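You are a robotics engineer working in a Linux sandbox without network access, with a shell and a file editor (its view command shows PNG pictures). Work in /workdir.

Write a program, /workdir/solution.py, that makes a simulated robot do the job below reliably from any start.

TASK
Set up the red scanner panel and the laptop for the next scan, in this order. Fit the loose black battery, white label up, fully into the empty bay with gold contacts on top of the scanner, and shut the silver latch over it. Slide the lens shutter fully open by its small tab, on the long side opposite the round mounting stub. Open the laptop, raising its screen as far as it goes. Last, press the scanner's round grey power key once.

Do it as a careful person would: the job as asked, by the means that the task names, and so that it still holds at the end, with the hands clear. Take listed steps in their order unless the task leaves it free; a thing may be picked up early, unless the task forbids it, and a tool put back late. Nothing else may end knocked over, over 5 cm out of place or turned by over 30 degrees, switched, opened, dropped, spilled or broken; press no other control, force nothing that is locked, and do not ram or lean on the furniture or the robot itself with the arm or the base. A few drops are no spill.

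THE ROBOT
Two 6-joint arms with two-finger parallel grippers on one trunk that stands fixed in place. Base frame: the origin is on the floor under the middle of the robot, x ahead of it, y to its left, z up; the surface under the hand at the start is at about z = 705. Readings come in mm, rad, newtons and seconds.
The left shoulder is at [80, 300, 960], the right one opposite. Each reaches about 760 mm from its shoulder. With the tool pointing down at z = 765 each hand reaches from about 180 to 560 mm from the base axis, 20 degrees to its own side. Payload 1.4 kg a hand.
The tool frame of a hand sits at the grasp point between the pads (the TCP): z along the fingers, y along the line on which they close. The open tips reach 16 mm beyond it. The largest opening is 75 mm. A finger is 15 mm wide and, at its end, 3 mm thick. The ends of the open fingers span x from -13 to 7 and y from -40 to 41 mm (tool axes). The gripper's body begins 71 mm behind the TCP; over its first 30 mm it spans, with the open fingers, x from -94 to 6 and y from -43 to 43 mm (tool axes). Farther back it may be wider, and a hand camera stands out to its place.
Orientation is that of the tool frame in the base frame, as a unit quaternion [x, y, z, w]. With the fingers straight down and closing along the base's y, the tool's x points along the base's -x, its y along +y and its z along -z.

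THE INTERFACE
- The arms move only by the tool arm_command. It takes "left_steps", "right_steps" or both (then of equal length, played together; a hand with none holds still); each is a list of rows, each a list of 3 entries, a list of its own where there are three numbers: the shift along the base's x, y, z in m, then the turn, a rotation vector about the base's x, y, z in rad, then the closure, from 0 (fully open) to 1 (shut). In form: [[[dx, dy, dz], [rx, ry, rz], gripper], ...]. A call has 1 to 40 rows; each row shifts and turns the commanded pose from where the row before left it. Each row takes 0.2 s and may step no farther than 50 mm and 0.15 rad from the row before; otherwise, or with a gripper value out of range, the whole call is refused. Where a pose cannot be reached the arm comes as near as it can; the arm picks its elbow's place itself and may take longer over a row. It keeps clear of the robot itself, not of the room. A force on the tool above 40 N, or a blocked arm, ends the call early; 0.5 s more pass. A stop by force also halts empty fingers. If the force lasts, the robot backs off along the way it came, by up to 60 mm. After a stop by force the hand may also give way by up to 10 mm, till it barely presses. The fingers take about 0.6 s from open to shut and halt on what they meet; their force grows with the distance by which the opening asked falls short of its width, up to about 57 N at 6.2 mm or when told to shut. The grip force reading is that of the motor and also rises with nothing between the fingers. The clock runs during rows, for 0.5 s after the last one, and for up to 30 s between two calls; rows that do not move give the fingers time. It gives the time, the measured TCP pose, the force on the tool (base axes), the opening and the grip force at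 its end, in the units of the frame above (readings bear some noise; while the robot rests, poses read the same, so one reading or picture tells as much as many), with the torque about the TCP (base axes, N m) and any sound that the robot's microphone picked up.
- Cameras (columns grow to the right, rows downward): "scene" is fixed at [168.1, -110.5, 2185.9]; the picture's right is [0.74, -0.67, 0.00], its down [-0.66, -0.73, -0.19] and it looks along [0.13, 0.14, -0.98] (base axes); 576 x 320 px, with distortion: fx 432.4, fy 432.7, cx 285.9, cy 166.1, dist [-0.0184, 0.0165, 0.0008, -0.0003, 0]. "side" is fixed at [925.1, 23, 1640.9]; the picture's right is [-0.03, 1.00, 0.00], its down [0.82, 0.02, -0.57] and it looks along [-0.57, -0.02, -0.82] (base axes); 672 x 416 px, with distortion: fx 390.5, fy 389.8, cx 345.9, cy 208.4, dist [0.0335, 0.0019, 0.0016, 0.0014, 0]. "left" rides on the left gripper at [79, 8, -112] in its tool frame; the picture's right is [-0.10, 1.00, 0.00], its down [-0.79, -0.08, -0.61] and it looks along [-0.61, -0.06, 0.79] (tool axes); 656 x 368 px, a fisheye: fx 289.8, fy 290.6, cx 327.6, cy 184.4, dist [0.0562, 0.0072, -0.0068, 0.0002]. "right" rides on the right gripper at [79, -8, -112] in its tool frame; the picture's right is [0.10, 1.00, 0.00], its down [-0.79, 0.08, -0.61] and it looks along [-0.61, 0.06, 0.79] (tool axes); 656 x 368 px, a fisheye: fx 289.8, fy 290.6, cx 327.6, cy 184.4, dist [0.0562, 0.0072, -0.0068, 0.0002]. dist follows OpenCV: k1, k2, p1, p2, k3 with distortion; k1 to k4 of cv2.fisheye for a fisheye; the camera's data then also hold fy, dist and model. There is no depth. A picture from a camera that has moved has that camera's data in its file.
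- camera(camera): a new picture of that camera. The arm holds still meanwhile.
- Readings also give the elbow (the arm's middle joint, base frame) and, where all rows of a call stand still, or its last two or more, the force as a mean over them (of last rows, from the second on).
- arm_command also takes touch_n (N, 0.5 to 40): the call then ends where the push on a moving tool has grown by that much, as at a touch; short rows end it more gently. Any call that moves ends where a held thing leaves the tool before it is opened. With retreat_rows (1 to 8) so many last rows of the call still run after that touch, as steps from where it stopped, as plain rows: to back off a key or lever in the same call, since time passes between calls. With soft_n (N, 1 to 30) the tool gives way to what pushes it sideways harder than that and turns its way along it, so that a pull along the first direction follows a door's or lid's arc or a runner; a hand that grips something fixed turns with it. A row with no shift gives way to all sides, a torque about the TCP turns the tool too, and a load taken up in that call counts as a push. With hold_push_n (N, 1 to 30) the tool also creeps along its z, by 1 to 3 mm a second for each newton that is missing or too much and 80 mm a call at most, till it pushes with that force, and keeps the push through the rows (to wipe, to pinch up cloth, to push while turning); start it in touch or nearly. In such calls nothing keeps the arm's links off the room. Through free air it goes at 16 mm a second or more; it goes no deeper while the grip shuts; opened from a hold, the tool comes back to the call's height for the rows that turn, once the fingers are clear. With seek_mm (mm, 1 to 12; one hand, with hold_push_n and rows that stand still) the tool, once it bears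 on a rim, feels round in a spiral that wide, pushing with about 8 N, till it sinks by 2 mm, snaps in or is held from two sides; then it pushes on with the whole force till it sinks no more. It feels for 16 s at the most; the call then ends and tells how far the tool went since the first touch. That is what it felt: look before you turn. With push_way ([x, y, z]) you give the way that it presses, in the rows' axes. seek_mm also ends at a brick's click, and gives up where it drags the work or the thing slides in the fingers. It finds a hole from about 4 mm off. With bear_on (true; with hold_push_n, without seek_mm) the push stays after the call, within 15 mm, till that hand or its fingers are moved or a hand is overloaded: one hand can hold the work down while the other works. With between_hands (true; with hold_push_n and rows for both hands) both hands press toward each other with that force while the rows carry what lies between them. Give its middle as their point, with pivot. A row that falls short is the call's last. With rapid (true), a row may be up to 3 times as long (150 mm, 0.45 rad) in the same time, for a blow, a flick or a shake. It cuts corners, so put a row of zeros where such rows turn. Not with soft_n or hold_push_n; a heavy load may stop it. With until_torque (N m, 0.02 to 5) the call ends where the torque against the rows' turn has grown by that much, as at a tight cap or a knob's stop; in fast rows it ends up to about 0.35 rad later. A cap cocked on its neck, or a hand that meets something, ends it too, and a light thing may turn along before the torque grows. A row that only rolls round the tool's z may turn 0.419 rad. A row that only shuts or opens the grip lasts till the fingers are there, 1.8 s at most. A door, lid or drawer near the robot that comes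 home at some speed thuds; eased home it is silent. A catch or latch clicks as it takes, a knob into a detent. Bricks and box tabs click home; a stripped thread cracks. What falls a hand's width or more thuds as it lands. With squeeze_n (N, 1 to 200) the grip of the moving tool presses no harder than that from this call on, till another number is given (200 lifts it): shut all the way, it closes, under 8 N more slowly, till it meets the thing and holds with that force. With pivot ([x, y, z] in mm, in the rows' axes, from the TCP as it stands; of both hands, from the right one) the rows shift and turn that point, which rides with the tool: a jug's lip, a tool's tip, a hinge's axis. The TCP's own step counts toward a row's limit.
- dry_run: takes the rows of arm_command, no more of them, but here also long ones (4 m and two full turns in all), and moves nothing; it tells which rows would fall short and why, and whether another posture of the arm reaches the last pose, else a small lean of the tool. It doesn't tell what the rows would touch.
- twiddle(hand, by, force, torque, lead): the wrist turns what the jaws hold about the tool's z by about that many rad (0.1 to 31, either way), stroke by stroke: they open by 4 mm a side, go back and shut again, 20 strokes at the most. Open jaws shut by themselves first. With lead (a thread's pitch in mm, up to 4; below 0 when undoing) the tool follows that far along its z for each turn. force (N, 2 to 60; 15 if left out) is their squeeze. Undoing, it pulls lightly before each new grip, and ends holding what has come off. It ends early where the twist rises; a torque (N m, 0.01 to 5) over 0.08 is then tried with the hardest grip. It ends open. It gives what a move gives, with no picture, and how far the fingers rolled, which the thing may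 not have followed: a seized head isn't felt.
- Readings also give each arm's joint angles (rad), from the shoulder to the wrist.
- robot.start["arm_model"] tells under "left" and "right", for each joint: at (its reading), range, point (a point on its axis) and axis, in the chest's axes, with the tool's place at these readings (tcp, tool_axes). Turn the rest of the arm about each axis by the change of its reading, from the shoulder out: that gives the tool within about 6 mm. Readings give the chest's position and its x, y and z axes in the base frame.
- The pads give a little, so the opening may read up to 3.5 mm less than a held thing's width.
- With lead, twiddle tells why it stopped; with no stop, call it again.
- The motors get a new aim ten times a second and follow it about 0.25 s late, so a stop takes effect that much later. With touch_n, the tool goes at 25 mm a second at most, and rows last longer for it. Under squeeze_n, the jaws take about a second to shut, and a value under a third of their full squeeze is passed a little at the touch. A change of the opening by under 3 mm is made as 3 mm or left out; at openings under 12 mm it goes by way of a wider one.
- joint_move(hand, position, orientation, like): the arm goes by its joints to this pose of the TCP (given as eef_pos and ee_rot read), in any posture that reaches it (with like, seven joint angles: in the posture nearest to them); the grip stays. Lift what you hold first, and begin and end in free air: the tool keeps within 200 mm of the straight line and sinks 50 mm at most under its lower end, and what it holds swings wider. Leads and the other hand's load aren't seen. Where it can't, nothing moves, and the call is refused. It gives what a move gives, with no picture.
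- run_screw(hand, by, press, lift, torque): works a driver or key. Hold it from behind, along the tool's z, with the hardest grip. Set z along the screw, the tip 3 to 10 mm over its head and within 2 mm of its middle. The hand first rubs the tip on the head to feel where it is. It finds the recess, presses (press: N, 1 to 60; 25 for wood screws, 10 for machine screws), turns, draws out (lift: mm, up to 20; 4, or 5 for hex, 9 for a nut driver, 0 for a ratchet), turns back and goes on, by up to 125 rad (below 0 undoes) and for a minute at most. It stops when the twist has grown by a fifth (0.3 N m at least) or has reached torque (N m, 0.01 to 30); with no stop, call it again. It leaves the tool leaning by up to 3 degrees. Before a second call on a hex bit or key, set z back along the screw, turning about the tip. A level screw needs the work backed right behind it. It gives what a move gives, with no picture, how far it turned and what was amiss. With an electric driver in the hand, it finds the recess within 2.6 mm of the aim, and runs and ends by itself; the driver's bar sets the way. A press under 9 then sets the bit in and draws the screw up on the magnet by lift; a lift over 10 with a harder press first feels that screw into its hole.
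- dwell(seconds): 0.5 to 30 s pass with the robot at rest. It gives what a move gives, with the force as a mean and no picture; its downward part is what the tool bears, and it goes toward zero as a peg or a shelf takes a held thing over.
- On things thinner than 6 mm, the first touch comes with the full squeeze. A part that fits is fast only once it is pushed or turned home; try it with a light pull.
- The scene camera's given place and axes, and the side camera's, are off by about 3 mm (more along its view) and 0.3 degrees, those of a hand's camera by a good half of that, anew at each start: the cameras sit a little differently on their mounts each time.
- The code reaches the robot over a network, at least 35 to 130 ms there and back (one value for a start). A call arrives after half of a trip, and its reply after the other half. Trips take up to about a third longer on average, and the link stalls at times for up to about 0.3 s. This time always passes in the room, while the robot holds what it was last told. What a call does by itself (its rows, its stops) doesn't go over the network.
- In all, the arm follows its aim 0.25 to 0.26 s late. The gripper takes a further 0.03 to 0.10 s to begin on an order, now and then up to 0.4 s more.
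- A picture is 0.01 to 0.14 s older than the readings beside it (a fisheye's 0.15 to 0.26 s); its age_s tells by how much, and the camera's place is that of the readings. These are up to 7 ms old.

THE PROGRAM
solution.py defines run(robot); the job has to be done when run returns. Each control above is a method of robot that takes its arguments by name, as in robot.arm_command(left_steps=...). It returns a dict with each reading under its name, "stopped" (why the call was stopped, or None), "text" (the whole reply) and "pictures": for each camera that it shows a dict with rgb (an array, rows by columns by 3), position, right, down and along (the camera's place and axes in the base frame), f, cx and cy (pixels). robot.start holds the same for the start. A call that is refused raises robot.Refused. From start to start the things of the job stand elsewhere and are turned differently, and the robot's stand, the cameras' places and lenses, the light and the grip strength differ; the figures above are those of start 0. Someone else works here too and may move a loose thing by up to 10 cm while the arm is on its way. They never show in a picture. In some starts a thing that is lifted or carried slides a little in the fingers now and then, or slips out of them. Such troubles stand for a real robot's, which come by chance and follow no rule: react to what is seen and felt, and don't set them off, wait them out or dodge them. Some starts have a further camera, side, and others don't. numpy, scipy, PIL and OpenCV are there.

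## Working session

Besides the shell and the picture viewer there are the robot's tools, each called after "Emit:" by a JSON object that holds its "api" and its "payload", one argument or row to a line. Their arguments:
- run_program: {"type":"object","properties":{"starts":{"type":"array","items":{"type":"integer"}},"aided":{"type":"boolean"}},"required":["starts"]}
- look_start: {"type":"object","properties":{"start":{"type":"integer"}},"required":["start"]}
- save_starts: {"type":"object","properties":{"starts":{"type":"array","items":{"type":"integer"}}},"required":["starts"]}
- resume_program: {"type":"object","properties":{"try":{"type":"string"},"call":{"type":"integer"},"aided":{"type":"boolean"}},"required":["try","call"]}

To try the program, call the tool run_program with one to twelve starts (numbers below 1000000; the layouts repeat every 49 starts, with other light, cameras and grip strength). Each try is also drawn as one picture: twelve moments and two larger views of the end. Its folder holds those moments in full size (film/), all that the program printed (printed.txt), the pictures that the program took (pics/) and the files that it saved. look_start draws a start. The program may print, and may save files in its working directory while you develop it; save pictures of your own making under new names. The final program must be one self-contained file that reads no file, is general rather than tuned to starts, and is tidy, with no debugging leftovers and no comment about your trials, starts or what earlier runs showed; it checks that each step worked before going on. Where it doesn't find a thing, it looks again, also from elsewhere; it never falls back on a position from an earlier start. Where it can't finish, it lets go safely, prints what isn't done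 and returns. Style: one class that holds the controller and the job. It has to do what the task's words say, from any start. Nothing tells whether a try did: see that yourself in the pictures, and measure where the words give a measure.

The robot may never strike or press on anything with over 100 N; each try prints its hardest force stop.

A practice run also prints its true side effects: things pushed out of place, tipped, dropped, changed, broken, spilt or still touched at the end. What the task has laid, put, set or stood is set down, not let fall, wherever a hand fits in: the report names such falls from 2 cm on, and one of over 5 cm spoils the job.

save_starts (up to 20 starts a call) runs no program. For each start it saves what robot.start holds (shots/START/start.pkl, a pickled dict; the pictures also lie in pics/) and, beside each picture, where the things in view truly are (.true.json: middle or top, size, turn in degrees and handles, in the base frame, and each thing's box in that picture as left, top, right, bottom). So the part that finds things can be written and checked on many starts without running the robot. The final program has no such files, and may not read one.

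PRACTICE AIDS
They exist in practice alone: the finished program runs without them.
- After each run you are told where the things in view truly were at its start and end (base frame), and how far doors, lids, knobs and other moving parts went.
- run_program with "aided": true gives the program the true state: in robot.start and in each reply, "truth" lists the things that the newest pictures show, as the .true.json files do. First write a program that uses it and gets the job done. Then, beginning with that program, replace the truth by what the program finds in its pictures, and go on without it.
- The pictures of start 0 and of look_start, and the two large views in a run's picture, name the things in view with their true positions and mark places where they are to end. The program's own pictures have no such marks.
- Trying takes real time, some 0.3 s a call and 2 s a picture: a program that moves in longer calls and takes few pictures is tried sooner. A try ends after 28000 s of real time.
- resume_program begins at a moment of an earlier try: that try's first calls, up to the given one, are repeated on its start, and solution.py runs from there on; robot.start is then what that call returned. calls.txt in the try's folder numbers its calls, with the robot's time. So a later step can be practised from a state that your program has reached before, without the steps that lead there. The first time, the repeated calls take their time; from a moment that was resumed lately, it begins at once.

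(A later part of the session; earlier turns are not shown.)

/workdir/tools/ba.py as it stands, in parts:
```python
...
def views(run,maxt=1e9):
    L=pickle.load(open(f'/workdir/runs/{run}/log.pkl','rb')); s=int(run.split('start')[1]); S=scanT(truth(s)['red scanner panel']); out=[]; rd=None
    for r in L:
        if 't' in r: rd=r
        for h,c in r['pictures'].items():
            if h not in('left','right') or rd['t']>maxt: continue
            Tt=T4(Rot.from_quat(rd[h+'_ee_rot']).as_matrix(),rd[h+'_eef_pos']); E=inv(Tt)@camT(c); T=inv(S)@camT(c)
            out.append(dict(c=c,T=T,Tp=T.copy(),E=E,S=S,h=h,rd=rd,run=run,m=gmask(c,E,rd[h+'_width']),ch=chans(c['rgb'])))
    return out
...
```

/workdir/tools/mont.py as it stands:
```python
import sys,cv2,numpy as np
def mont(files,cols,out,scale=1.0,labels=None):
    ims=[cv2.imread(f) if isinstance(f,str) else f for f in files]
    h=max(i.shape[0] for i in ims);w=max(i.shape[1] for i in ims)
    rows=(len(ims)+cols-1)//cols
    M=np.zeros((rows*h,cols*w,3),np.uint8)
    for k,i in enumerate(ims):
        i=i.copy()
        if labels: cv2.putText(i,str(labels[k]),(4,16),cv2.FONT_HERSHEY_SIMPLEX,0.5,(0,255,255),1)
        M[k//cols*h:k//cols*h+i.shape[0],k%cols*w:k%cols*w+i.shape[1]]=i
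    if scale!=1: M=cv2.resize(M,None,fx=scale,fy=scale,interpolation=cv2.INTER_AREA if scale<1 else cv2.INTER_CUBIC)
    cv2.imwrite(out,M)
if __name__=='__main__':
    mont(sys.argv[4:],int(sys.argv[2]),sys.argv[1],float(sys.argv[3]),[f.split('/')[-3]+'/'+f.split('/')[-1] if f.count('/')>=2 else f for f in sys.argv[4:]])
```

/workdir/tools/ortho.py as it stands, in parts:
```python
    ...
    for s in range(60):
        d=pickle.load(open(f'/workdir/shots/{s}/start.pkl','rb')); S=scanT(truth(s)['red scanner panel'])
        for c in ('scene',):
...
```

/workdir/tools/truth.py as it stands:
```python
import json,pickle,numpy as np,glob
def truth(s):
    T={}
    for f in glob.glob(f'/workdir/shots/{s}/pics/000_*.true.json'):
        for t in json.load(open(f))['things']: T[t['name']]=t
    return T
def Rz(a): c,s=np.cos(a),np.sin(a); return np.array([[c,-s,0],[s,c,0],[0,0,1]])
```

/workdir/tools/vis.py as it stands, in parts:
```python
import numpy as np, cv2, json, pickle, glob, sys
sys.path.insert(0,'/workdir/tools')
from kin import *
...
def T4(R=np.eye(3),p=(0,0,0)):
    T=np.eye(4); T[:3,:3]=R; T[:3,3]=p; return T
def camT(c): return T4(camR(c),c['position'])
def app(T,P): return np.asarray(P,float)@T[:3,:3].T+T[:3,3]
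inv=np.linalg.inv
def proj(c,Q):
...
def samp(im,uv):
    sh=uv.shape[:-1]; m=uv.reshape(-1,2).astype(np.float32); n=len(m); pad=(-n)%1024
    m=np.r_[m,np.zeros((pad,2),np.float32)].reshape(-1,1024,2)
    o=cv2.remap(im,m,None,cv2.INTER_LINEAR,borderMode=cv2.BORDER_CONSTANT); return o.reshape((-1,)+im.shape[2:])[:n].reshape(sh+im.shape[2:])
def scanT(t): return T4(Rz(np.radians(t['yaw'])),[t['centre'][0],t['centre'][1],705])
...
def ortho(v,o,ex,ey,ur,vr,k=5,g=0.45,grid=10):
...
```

View /workdir/v/a.png

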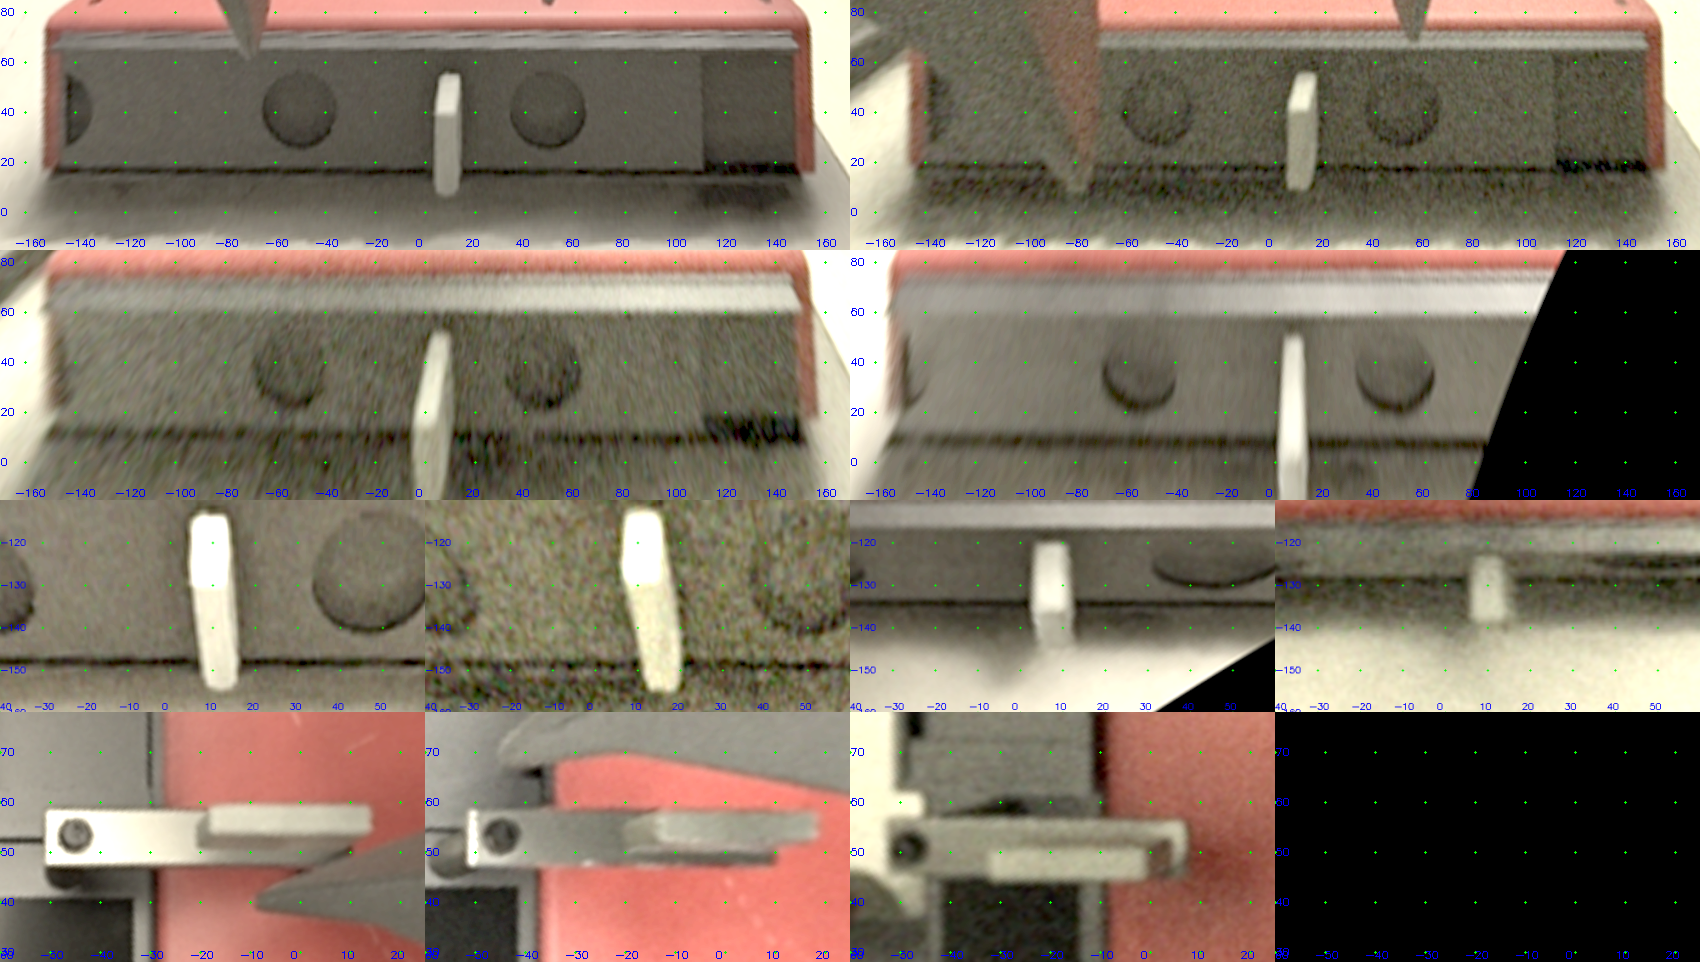

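```bash
cd /workdir; cat > /tmp/a.py <<'E'
import sys; sys.path.insert(0,'/workdir/tools')
from vis import *
from mont import mont
D=[pickle.load(open(f'/workdir/shots/{s}/start.pkl','rb')) for s in range(49)]
def med(frame,cam,o,ex,ey,ur,vr,k=1.6,grid=40,sel=None):
    us=np.arange(ur[0],ur[1],1/k); vs=np.arange(vr[1],vr[0],-1/k); U,W=np.meshgrid(us,vs)
    P=np.array(o,float)+U[...,None]*np.array(ex,float)+W[...,None]*np.array(ey,float); acc=[]
    for s,d in enumerate(D):
        if sel and s not in sel: continue
        c=d['pictures'][cam]; im=samp(c['rgb'],proj(c,app(inv(camT(c))@frame(s),P))).astype(np.float32); im[im.sum(2)==0]=np.nan; acc.append(im.mean(2)/np.percentile(c['rgb'],85))
    im=cv2.cvtColor((255*np.clip(np.nan_to_num(np.nanmedian(acc,0)),0,1)**.5).astype(np.uint8),cv2.COLOR_GRAY2BGR)
    for u in range(int(np.ceil(ur[0]/grid))*grid,int(ur[1]),grid):
        x=int((u-ur[0])*k); cv2.putText(im,str(u),(x-10,im.shape[0]-4),0,0.35,(255,0,0))
        for w in range(int(np.ceil(vr[0]/grid))*grid,int(vr[1]),grid): cv2.circle(im,(x,int((vr[1]-w)*k)),1,(0,255,0),-1)
    for w in range(int(np.ceil(vr[0]/grid))*grid,int(vr[1]),grid): cv2.putText(im,str(w),(0,int((vr[1]-w)*k)+3),0,0.35,(255,0,0))
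    return im
def L(s): return scanT(truth(s)['laptop'])@T4(p=[30.3,137.65,0])
a=np.radians(30); d=np.array([0,-np.cos(a),np.sin(a)]); n=np.array([0,np.sin(a),np.cos(a)])
A=[med(L,'scene',[0,0,34],[1,0,0],[0,1,0],(-280,260),(-320,60)),med(L,'scene',np.array([0,0,40])+10*n,[1,0,0],-d,(-280,260),(-320,60)),
med(lambda s:np.eye(4),'side',[0,0,900],[0,1,0],[-1,0,0],(-420,120),(-220,160)),med(lambda s:np.eye(4),'scene',[0,0,900],[0,1,0],[-1,0,0],(-420,120),(-220,160))]
mont(A,2,'v/a.png')
print(np.array([d['pictures']['side']['position'] for d in D[:8]]))
E
python3 /tmp/a.py 2>&1 | grep -v -i warn
```

```text
[[ 925.1   23.  1640.9]
 [ 881.1  285.2 1611.7]
 [ 891.3  -75.2 1679.6]
 [1151.9 -120.8 1396.4]
 [1095.3  159.  1386.1]
 [1327.3  197.9 1636.1]
 [1169.7  528.8 1685.6]
 [1021.2  261.8 1457.1]]
```

View /workdir/v/a.png

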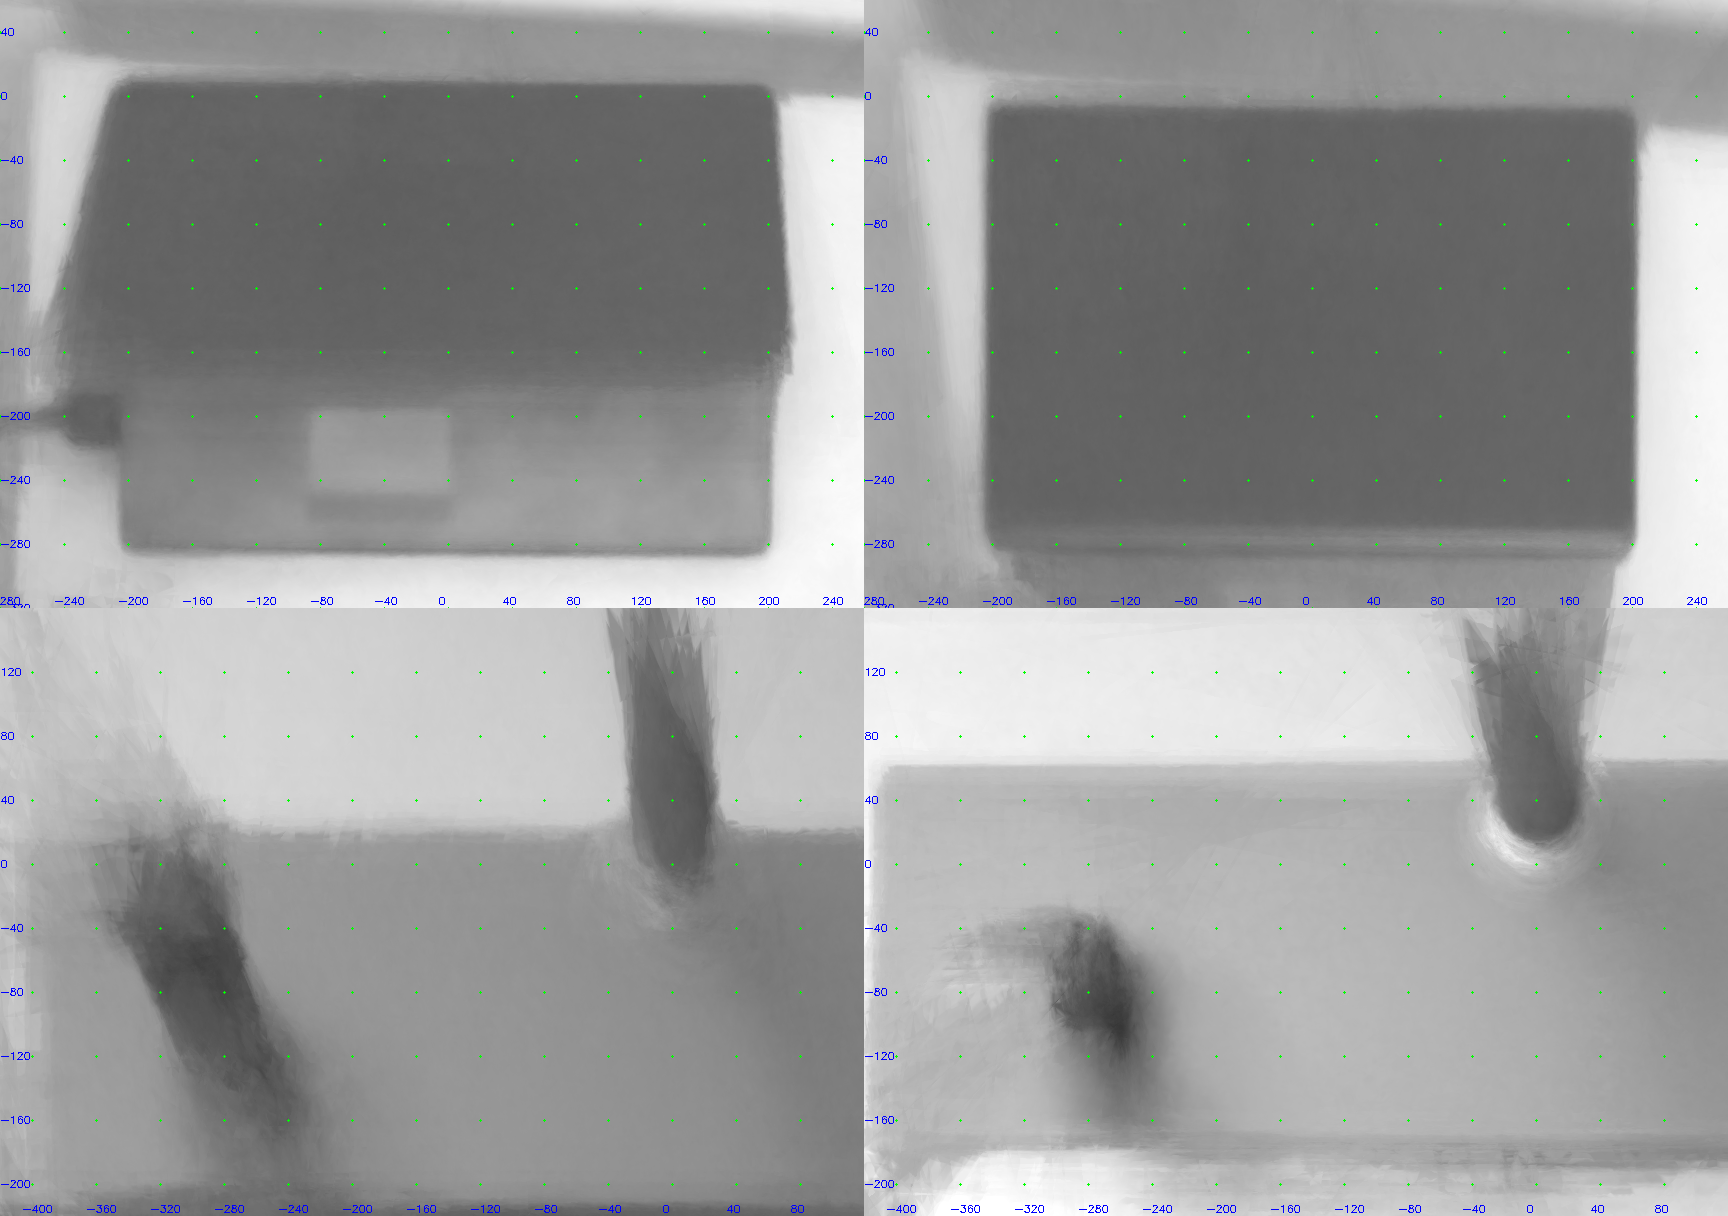

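```bash
cd /workdir; python3 - <<'E'
s=open('/tmp/a.py').read()
s=s[:s.index('A=[med(L')]+'''
I=lambda s:np.eye(4)
A=[med(I,'side',[0,0,875],[0,1,0],[-1,0,0],(-440,120),(-220,100)),med(I,'scene',[0,0,875],[0,1,0],[-1,0,0],(-440,120),(-220,100)),med(I,'side',[180,0,0],[0,1,0],[0,0,1],(-440,120),(680,1000)),med(I,'side',[60,0,0],[0,1,0],[0,0,1],(-440,120),(760,1080))]
mont(A,2,'v/a.png',0.8)
'''
open('/tmp/a.py','w').write(s)
E
python3 /tmp/a.py 2>&1 | grep -v -i warn
```

```text
(no output)
```

View /workdir/v/a.png

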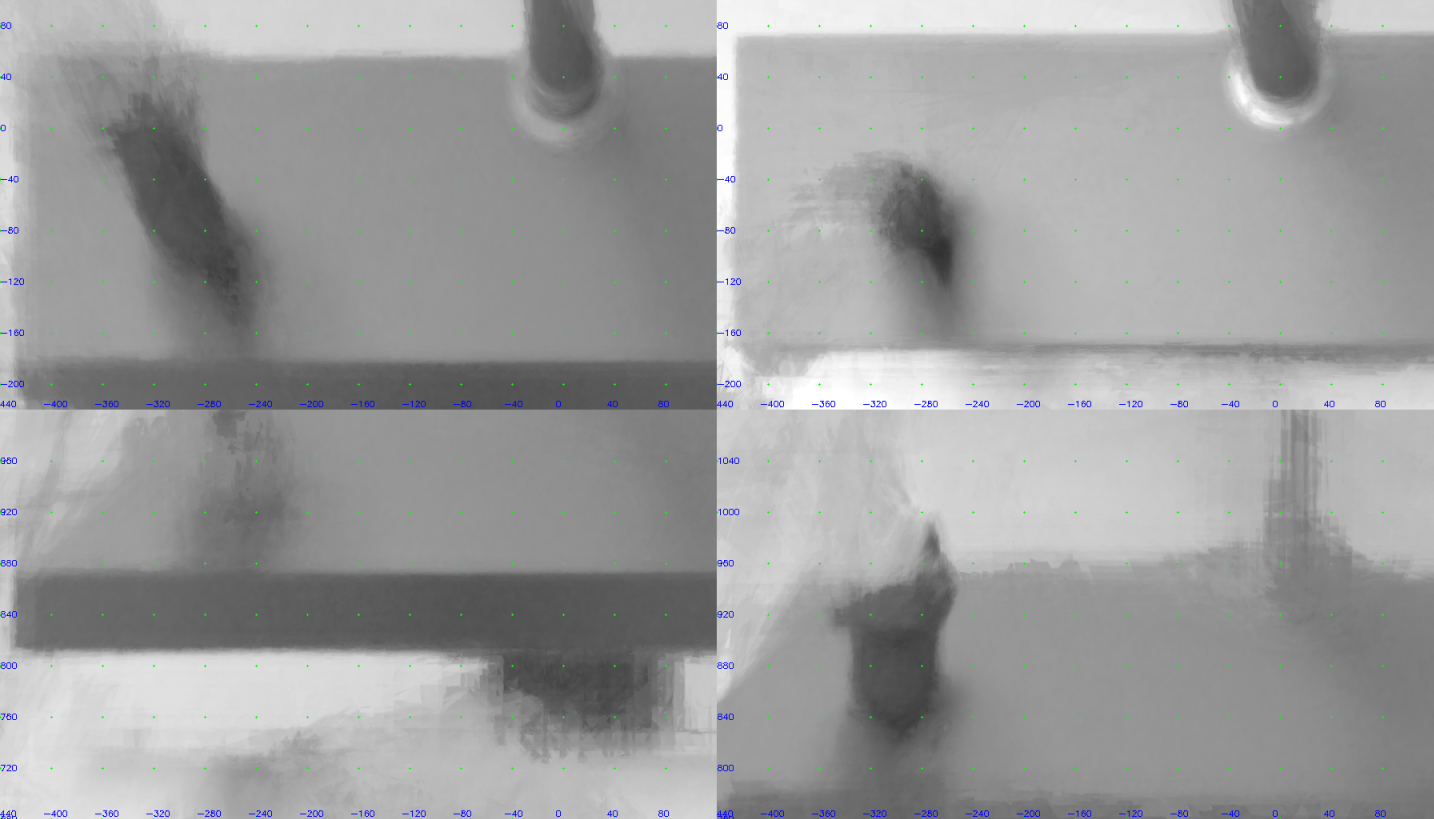

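```bash
cd /workdir
python3 - <<'E'
import pickle,numpy as np
for k in ['chest position','left_eef_pos','right_eef_pos']:
    A=np.array([pickle.load(open(f'/workdir/shots/{s}/start.pkl','rb'))[k] for s in range(0,60,3)]); print(k,A.min(0),A.max(0))
d=pickle.load(open('/workdir/shots/5/start.pkl','rb')); print({k:v for k,v in d['pictures']['left'].items() if k!='rgb'}); print(d.keys()); print(d['left_joint angles'], d['text'][:600])
E
mkdir -p src; cat > src/10_geometry.py <<'E'
"""Sets up the scanner panel and the laptop: battery, latch, shutter, lid, power key.

Lengths are in mm, angles in rad, poses are 4 x 4 frames in the robot's base frame. One
Kalman filter holds the places of the things and the errors of the arms and cameras; each
picture corrects it by a fit of the things' edges. Moves are chosen from many candidates
by reach and clearance, and each step is checked in a picture before the next begins.
"""
import cv2
import numpy as np
from scipy.spatial.transform import Rotation

DEG = np.pi / 180
TABLE = 705.0
SIDE = {'left': 1, 'right': -1}
OTHER = {'left': 'right', 'right': 'left'}


# ------------------------------------------------------------------------------ frames

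def shift(x=0.0, y=0.0, z=0.0):
    """Frames moved by x, y and z, which may be arrays."""
    frames = np.zeros(np.broadcast(x, y, z).shape + (4, 4)) + np.eye(4)
    frames[..., 0, 3], frames[..., 1, 3], frames[..., 2, 3] = x, y, z
    return frames


def at(points):
    """Frames moved to the points."""
    return shift(*np.moveaxis(np.asarray(points, float), -1, 0))


def turn(axis, angle):
    """Frames turned about the axis 'x', 'y' or 'z'."""
    a, b = {'x': (1, 2), 'y': (2, 0), 'z': (0, 1)}[axis]
    frames = np.zeros(np.shape(angle) + (4, 4)) + np.eye(4)
    frames[..., a, a] = frames[..., b, b] = np.cos(angle)
    frames[..., b, a] = np.sin(angle)
    frames[..., a, b] = -np.sin(angle)
    return frames


def twist(six):
    """Frames from a shift and three angles."""
    six = np.asarray(six, float)
    return at(six[..., :3]) @ turn('z', six[..., 5]) @ turn('y', six[..., 4]) @ turn('x', six[..., 3])


def inverse(frames):
    return np.linalg.inv(frames)


def carry(frames, points):
    """Points of a frame, seen from outside it."""
    points = np.asarray(points, float)
    if points.ndim == 1:
        return frames[..., :3, :3] @ points + frames[..., :3, 3]
    return points @ np.swapaxes(frames[..., :3, :3], -1, -2) + frames[..., None, :3, 3]


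def rotation_between(start, end):
    """The rotation vector, in base axes, that turns one frame into another."""
    return Rotation.from_matrix(end[:3, :3] @ start[:3, :3].T).as_rotvec()


def heading(frame):
    return np.arctan2(frame[1, 0], frame[0, 0])


def wrap(angle):
    return (angle + np.pi) % (2 * np.pi) - np.pi


def norm(vectors):
    return np.linalg.norm(vectors, axis=-1)


def unit(vectors):
    return vectors / (norm(vectors)[..., None] + 1e-12)


def grid(*axes):
    """All combinations of the axes' values, one flat array for each axis."""
    return [a.ravel() for a in np.meshgrid(*axes, indexing='ij')]


# --------------------------------------------------------------------------------- arm

LOWER = np.array([-2.583, -1.536, 0.035, -1.536, 0.035, -2.059])
UPPER = np.array([3.019, 2.059, 3.054, 1.536, 3.107, 2.059])
UPPER_ARM, FOREARM, WRIST, ELBOW_BEND = 264.0, 252.2, 73.8, 0.2403
TOOL = shift(44.0, 0.0, 166.3)
DOWN = turn('y', np.pi)
TIP = shift(0.0, 0.0, 16.0)
OPEN = 75.0
# A finger's outline: height along the tool, its back edge and its thickness.
FINGER = np.array([[16, -5, 3], [6, -13, 3.5], [-12, -28, 6.5], [-31, -47, 13.5],
                   [-46, -67, 21], [-55, -93, 23], [-72, -93, 24]])


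def arm_frames(hand, q):
    """The frames of shoulder, elbow, wrist, hand and tool at the joint angles q."""
    s, q = SIDE[hand], np.moveaxis(np.asarray(q, float), -1, 0)
    shoulder = shift(60, 300 * s, 960) @ turn('z', -s * q[0]) @ shift(20) @ turn('y', q[1])
    elbow = shoulder @ shift(z=UPPER_ARM) @ turn('y', q[2] - ELBOW_BEND)
    wrist = elbow @ shift(z=FOREARM) @ turn('y', q[3] + ELBOW_BEND)
    palm = wrist @ shift(z=WRIST) @ turn('x', -s * (q[4] - np.pi / 2)) @ turn('z', -s * q[5])
    return shoulder, elbow, wrist, palm, palm @ TOOL


def forward(hand, q):
    return arm_frames(hand, q)[-1]


def backward(hand, poses):
    """The joint angles for tool poses; NaN where the arm is too short."""
    s = SIDE[hand]
    palm = shift(-60, -300 * s, -960) @ poses @ inverse(TOOL)
    swing = np.arctan2(palm[..., 1, 3], palm[..., 0, 3])
    palm = turn('z', -swing) @ palm
    pitch = np.arctan2(palm[..., 0, 2], palm[..., 2, 2]) % (2 * np.pi)
    yaw = np.arcsin(np.clip(-palm[..., 1, 2], -1, 1))
    rest = turn('x', -yaw) @ turn('y', -pitch) @ palm
    roll = np.arctan2(rest[..., 1, 0], rest[..., 0, 0])
    out = palm[..., 0, 3] - 20 - WRIST * np.sin(pitch)
    up = palm[..., 2, 3] - WRIST * np.cos(pitch)
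    cosine = (out ** 2 + up ** 2 - UPPER_ARM ** 2 - FOREARM ** 2) / (2 * UPPER_ARM * FOREARM)
    bend = np.arccos(np.where(np.abs(cosine) <= 1, cosine, np.nan))
    lift = np.arctan2(out, up) - np.arctan2(FOREARM * np.sin(bend), UPPER_ARM + FOREARM * np.cos(bend))
    return np.stack([-s * swing, lift, bend + ELBOW_BEND, pitch - lift - bend - ELBOW_BEND,
                     np.pi / 2 - s * yaw, -s * roll], -1)


def finger_balls(width):
    """Balls (x, y, z, radius) in the tool frame that fill both fingers."""
    balls = []
    for z in (14.5, 9, 2, -6, -14, -24, -36, -50, -62):
        back, thick = (np.interp(-z, -FINGER[:, 0], FINGER[:, k]) for k in (1, 2))
        r = thick / 2
        for x in np.linspace(6.5 - r, back + r, 3 if z > 0 else 5):
            balls += [[x, side * (width / 2 + r), z, r] for side in (1, -1)]
    return np.array(balls)


# The gripper's body, its motor and, last, the camera on its stalk.
HAND_BALLS = np.array([[x, y, -86, 15] for x in (-79, -56, -32, -9) for y in (-33, 0, 33)]
                      + [[-44, 0, -122, 36], [-44, 0, -166, 38], [20, 0, -132, 12], [50, 0, -128, 12],
                         [86, 0, -120, 22]], float)


def link_balls(frames):
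    """Balls (x, y, z, radius) along the upper arm, the forearm and the wrist."""
    shoulder, elbow, wrist = frames[:3]
    centres = np.concatenate([carry(shoulder, [[0, 0, z] for z in (90, 150, 210, 264)]),
                              carry(elbow, [[0, 0, z] for z in (60, 120, 180, 252)]),
                              carry(wrist, [[0, 0, 37]])], -2)
    radii = np.broadcast_to([38, 38, 42, 55, 45, 38, 35, 40, 34.0], centres.shape[:-1])
    return np.concatenate([centres, radii[..., None]], -1)


def leaning(leans, spin_step=15):
    """Tool orientations that lean from straight down by the given degrees, and their leans."""
    rows = [(lean, way, spin) for lean in leans for way in range(0, 360, 20 if lean else 360)
            for spin in range(0, 360, spin_step)]
    lean, way, spin = np.array(rows).T * DEG
    return turn('z', way) @ turn('y', -lean) @ turn('z', spin) @ DOWN, lean


# ------------------------------------------------------------------------------ things

# Each part is a box (part, frame that it rides on, low corner, high corner).
PARTS = [
    ('table', 'room', (-2000, -2000, 0), (2000, 2000, TABLE)),
    ('trunk', 'room', (-78, -430, 800), (163, 430, 862)),
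    ('trunk', 'room', (-70, -30, 862), (-10, 30, 1400)),
    ('trunk', 'room', (20, 260, 862), (110, 340, 990)),
    ('trunk', 'room', (20, -340, 862), (110, -260, 990)),
    ('scanner', 'scanner', (-22, -160, 0), (123, 160, 71)),
    ('strip', 'scanner', (-68, -157, 0), (-22, 157, 69)),
    ('rim', 'scanner', (-68, 58, 60), (-22, 150, 75.5)),
    ('stub', 'scanner', (-121, -28, 7), (-68, 28, 63)),
    ('post', 'scanner', (-49, 48, 69), (-40, 57, 106)),
    ('bar', 'latch', (-6, -5.5, 99.5), (54, 5.5, 103.5)),
    ('fin', 'latch', (24, -3, 103), (54, 3, 117)),
    ('tab', 'shutter', (123, 7, 22), (140, 15, 52)),
    ('battery', 'battery', (-19, -42, 0), (19, 42, 30)),
    ('base', 'laptop', (-204, -284, 0), (204, 6, 35)),
    ('plug', 'laptop', (-275, -220, 0), (-204, -185, 35)),
    ('lid', 'lid', (-204, -270, -3.5), (204, -7, 8.5)),
]
BAY = shift(-44.6, 104.3, 69.0)
LATCH_PIVOT = shift(-44.6, 52.6)
POWER_KEY = np.array([-39.6, -122.0, 71.0])
SHUTTER_TRAVEL = 34.0
HINGE = shift(z=40.0)
E
```

```text
chest position [-1.000e-01 -1.000e-01  9.597e+02] [2.000e-01 2.000e-01 9.603e+02]
left_eef_pos [392.6 297.5 884.3] [399.9 303.2 891.1]
right_eef_pos [ 394.6 -303.5  874.7] [ 399.6 -297.4  885.5]
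{'position': array([ 315.9,  307.3, 1003.8]), 'right': array([0.1071, 0.9942, 0.0036]), 'down': array([ 0.7996, -0.0883,  0.5941]), 'along': array([ 0.591 , -0.0608, -0.8043]), 'f': 289.8, 'cx': 327.6, 'cy': 184.4, 'fy': 290.6, 'dist': array([ 0.0562,  0.0072, -0.0068,  0.0002]), 'model': 'fisheye', 'age_s': 0.204}
dict_keys(['stopped', 'text', 't', 'left_eef_pos', 'left_ee_rot', 'left_ft_force', 'left_ft_torque', 'left_width', 'left_finger_force', 'left_joint angles', 'left_elbow', 'right_eef_pos', 'right_ee_rot', 'right_ft_force', 'right_ft_torque', 'right_width', 'right_finger_force', 'right_joint angles', 'right_elbow', 'chest position', 'chest axes', 'pictures', 'arm_model'])
[0.003, 0.468, 0.0, 1.611, 1.084, 1.576, -0.005] t: 0.0
left_eef_pos: [393.0, 299.6, 889.9]
left_ee_rot: [0.005, 1.0, 0.003, -0.01]
left_ft_force: [0.4, -0.5, -0.8]
left_ft_torque: [0.06, -0.01, -0.04]
left_width: 74.9
left_finger_force: 0.0
left_joint angles: [0.003, 0.468, 0.0, 1.611, 1.084, 1.576, -0.005]
left_elbow: [198.9, 299.1, 1196.0]
right_eef_pos: [398.2, -300.6, 885.1]
right_ee_rot: [-0.001, 1.0, 0.003, 0.003]
right_ft_force: [-0.3, -0.2, -0.5]
right_ft_torque: [-0.02, -0.01, 0.01]
right_width: 74.9
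right_finger_force: 0.0
right_joint angles: [-0.003, 0.466, 0.0, 1.627, 1.042, 1.564, -0.005]
right_elbow: [199.0, -300.9, 1196.0]
ch
```

```bash
cd /workdir; cat > tools/feas.py <<'E'
import sys,time; sys.path.insert(0,'/workdir/tools')
exec(open('/workdir/src/10_geometry.py').read())
from truth import truth
def world(s):
    T=truth(s); P=lambda t:shift(*t['centre'][:2],TABLE)@turn('z',t['yaw']*DEG)
    F=dict(room=np.eye(4),scanner=P(T['red scanner panel']),battery=P(T['battery pack']),laptop=P(T['laptop'])@shift(30.3,137.65))
    F['latch']=F['scanner']@LATCH_PIVOT; F['shutter']=F['scanner']; F['lid']=F['laptop']@HINGE@turn('x',-30*DEG); return F
def clearance(F,hand,q,width,touch=()):
    fr=arm_frames(hand,q); fb=finger_balls(width)+[0,0,0,1]; B=np.vstack([fb,HAND_BALLS+[0,0,0,6]]); C=carry(fr[-1],B[:,:3]); L=link_balls(fr)
    gap=np.full(q.shape[:-1],99.); nf=len(fb)
    for part,fn,lo,hi in PARTS:
        if fn not in F: continue
        iv=inverse(F[fn]); k=nf if part in touch else 0
        for c,r in ((C[...,k:,:],B[k:,3]),(L[...,2:,:3],L[...,2:,3]+6)):
            p=carry(iv,c); gap=np.minimum(gap,(norm(np.maximum(np.maximum(lo-p,p-hi),0))-r).min(-1))
    gap=np.minimum(gap,(norm(C[...,-1:,:]-L[...,:8,:3])-L[...,:8,3]-22).min(-1))
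    return gap
def rate(F,hand,poses,width,touch=(),need=0.06):
    q=backward(hand,poses); room=np.minimum(q-LOWER,UPPER-q); room[...,2]=np.minimum(room[...,2],q[...,2]-ELBOW_BEND-0.12); room=room.min((-1,-2))
    ok=room>need; gap=np.full(len(poses),-99.); gap[ok]=clearance(F,hand,q[ok],width,touch).min(-1); return ok&(gap>0),room,gap
flip,pitch,along=grid([-1,1],np.arange(-40,61,10),[-20,-10,0,10,20]); p=pitch*DEG
G=shift(0,along,10+16*np.cos(p)+np.where(p>0,6.5,-5)*np.sin(p))@turn('z',flip*np.pi/2)@turn('y',-p)@DOWN
def grasps(F,hand,B,w):
    P=np.stack([shift(z=dz)@B@G for dz in (0,45)],1); F=dict(F); F['battery']=B
    return rate(F,hand,P,w,('battery',))[0]
O,lean=leaning([0,15,30,45,60])
def poke(F,hand,tips,touch):
    P=at(tips)[None]@O[:,None]@inverse(TIP); ok=rate(F,hand,P,0,touch)[0]; return ok
def best(ok,v): return '%3d'%np.abs(v[ok]).min() if ok.any() else '  -'
if __name__=='__main__':
  for s in range(49):
    F=world(s); S=F['scanner']; o='%2d'%s
    pk={h:grasps(F,h,F['battery'],56) for h in SIDE}; pl={h:grasps(F,h,S@BAY,46) for h in SIDE}
    o+=' pick'+''.join(best(pk[h],pitch) for h in SIDE)+' place'+''.join(best(pl[h],pitch) for h in SIDE)+' both'+''.join(best(pk[h]&pl[h],pitch) for h in SIDE)
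    F['battery']=S@BAY
    a=np.array([-10,20,50,80])*DEG; tips=carry(S@LATCH_PIVOT,np.c_[42*np.cos(a),42*np.sin(a),0*a+106.5])
    o+=' latch'+''.join(best(poke(F,h,tips,('bar','fin')),lean/DEG) for h in SIDE)
    F['latch']=F['latch']@turn('z',np.pi/2)
    o+=' tab'+''.join(best(poke(F,h,carry(S,[[134,-12,80],[134,-12,36],[134,40,36]]),('tab',)),lean/DEG) for h in SIDE)
    o+=' key'+''.join(best(poke(F,h,carry(S,POWER_KEY+[[0,0,8],[0,0,40]]),()),lean/DEG) for h in SIDE)
    print(o,flush=True)
E
time python3 tools/feas.py 2>&1 | grep -v -i warn
```

```text
 0 pick  0  0 place  0  0 both  0  - latch  0  0 tab  -  0 key  0  0
 1 pick  0  0 place  0  0 both  - 10 latch  0  0 tab  0  0 key 14  0
 2 pick  0  - place  -  0 both  -  - latch  0  0 tab  0  0 key 29  0
 3 pick  0  - place  0  0 both  0  - latch  0  0 tab  -  - key  0  0
 4 pick 10  - place 30  0 both  -  - latch 14  0 tab  -  - key  0  0
 5 pick 10  0 place  0  0 both  -  - latch  0  0 tab 14  0 key 14  0
 6 pick  0  0 place  0  0 both  -  0 latch  0  0 tab 14  0 key 29  0
 7 pick 10  0 place  0  0 both  -  - latch  0  0 tab  -  0 key 29  0
 8 pick 10  0 place 60  0 both  -  0 latch 45 14 tab 45  - key  - 45
 9 pick  0  0 place 50  0 both  - 10 latch 29  0 tab 29  0 key  0  0
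10 pick  -  0 place  0  0 both  -  - latch  0  0 tab 14 14 key  0  0
11 pick 10  0 place  0  0 both 10  - latch  0  0 tab  -  0 key 14  0
12 pick  0  - place  0 10 both  -  - latch  0  0 tab  0  0 key 14  0
13 pick  0  0 place  -  0 both  - 10 latch  0  0 tab  0  0 key 14  0
14 pick 20  - place 10  - both  -  - latch  0 14 tab  0  0 key  0 29
15 pick  0  0 place  0  0 both  0  - latch  0  0 tab 14  0 key  0  0
16 pick  0  0 place  0  0 both  0 10 latch  0  0 tab  0  0 key  0  0
17 pick 10  0 place  -  - both  -  - latch  - 14 tab 29  0 key 29 29
18 pick 30  0 place  -  - both  -  - latch  - 45 tab 59  0 key 45 45
19 pick 20  - place  0  0 both  -  - latch  0  0 tab  0  - key  0 14
20 pick  0  0 place  -  0 both  - 10 latch 45  0 tab 29  0 key 14  0
21 pick  0  0 place  0  0 both  0 10 latch  0  0 tab  0  0 key 14  0
22 pick  0  - place  0  0 both  0  - latch  0  0 tab 14  0 key  0  0
23 pick  0  0 place  0  0 both  0  - latch  0  0 tab  -  0 key  0  0
24 pick 20  - place  0  0 both 20  - latch  0  0 tab  0 14 key 14 29
25 pick  0  0 place  0  0 both  0 10 latch  0  0 tab  0  0 key 14  0
26 pick  0  0 place 30  0 both  - 10 latch 14  0 tab  -  0 key  0  0
27 pick 30  0 place 50  - both 50  - latch 45 29 tab  -  - key  - 14
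28 pick  0  0 place  0  0 both  -  0 latch 14  0 tab  -  0 key 45  0
29 pick 30  0 place  -  - both  -  - latch  - 29 tab 45 14 key  - 59
30 pick 20  - place 10 50 both  -  - latch  0 14 tab  0  0 key  0  0
31 pick  0  0 place 40  0 both  - 10 latch 14  0 tab  -  - key  0  0
32 pick 20  - place 10  - both  -  - latch  0 14 tab  0  0 key  0 45
33 pick 20  - place  0  0 both 30  - latch  0  0 tab  0  - key 14 29
34 pick 10  0 place  -  - both  -  - latch  - 29 tab  -  0 key 14 14
35 pick  0  0 place  0  0 both  0  - latch  0  0 tab  0  0 key  0  0
36 pick 10  0 place  - 20 both  - 20 latch  - 14 tab 14  0 key 45 29
37 pick  0  - place 40  0 both  -  - latch 14  0 tab 45  0 key  0  0
38 pick  0  0 place  0  0 both  0  - latch  0  0 tab  -  0 key  0  0
39 pick 20  - place  0  0 both 20  - latch  0  0 tab  0 59 key 14 29
40 pick  0  0 place  0  0 both  - 10 latch  0  0 tab 14  0 key 29  0
41 pick 10  0 place  0  0 both 40  - latch  0  0 tab  0  0 key  0  0
42 pick  0  0 place  0  0 both  -  0 latch  0  0 tab 29  0 key 14  0
43 pick 10  0 place  0  0 both 10  - latch  0  0 tab  -  0 key  0  0
44 pick  0  0 place  0  0 both  0  0 latch  0  0 tab  -  0 key  0  0
45 pick  0  - place  0  0 both  0  - latch  0  0 tab  -  0 key  0  0
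46 pick  0  0 place 30  0 both  - 10 latch 14  0 tab  0  - key  0  0
47 pick 30  0 place  -  - both  -  - latch  - 45 tab 59 14 key  - 59
48 pick  0  0 place 10  0 both 20  - latch  0  0 tab  -  0 key  0  0
real	1m1.360s
user	0m52.431s
sys	0m8.301s
```

```bash
cd /workdir; cat > /tmp/a.py <<'E'
import sys; sys.path.insert(0,'/workdir/tools')
from vis import *
from mont import mont
p,V=pickle.load(open('v/ba.pkl','rb')); out=[];lab=[]
for i,v in enumerate(V):
    s=int(v['run'].split('start')[1]); B=scanT(truth(s)['battery pack']); w=dict(v); w['T']=inv(B)@v['S']@v['T']
    Q=app(inv(w['T']),[[x,y,30] for x in(-19,19) for y in(-42,42)]); uv=proj(v['c'],Q)
    if (samp(1-v['m'],uv)>0).all() and np.linalg.norm(Q[0])<330: out.append(ortho(w,[0,0,30],[0,1,0],[-1,0,0],(-55,55),(-32,32),5,0.7)); lab.append('%d %s'%(i,np.round(w['T'][:3,3])))
mont(out[:6],3,'v/a.png',labels=lab)
E
python3 /tmp/a.py
```

```text
(no output)
```

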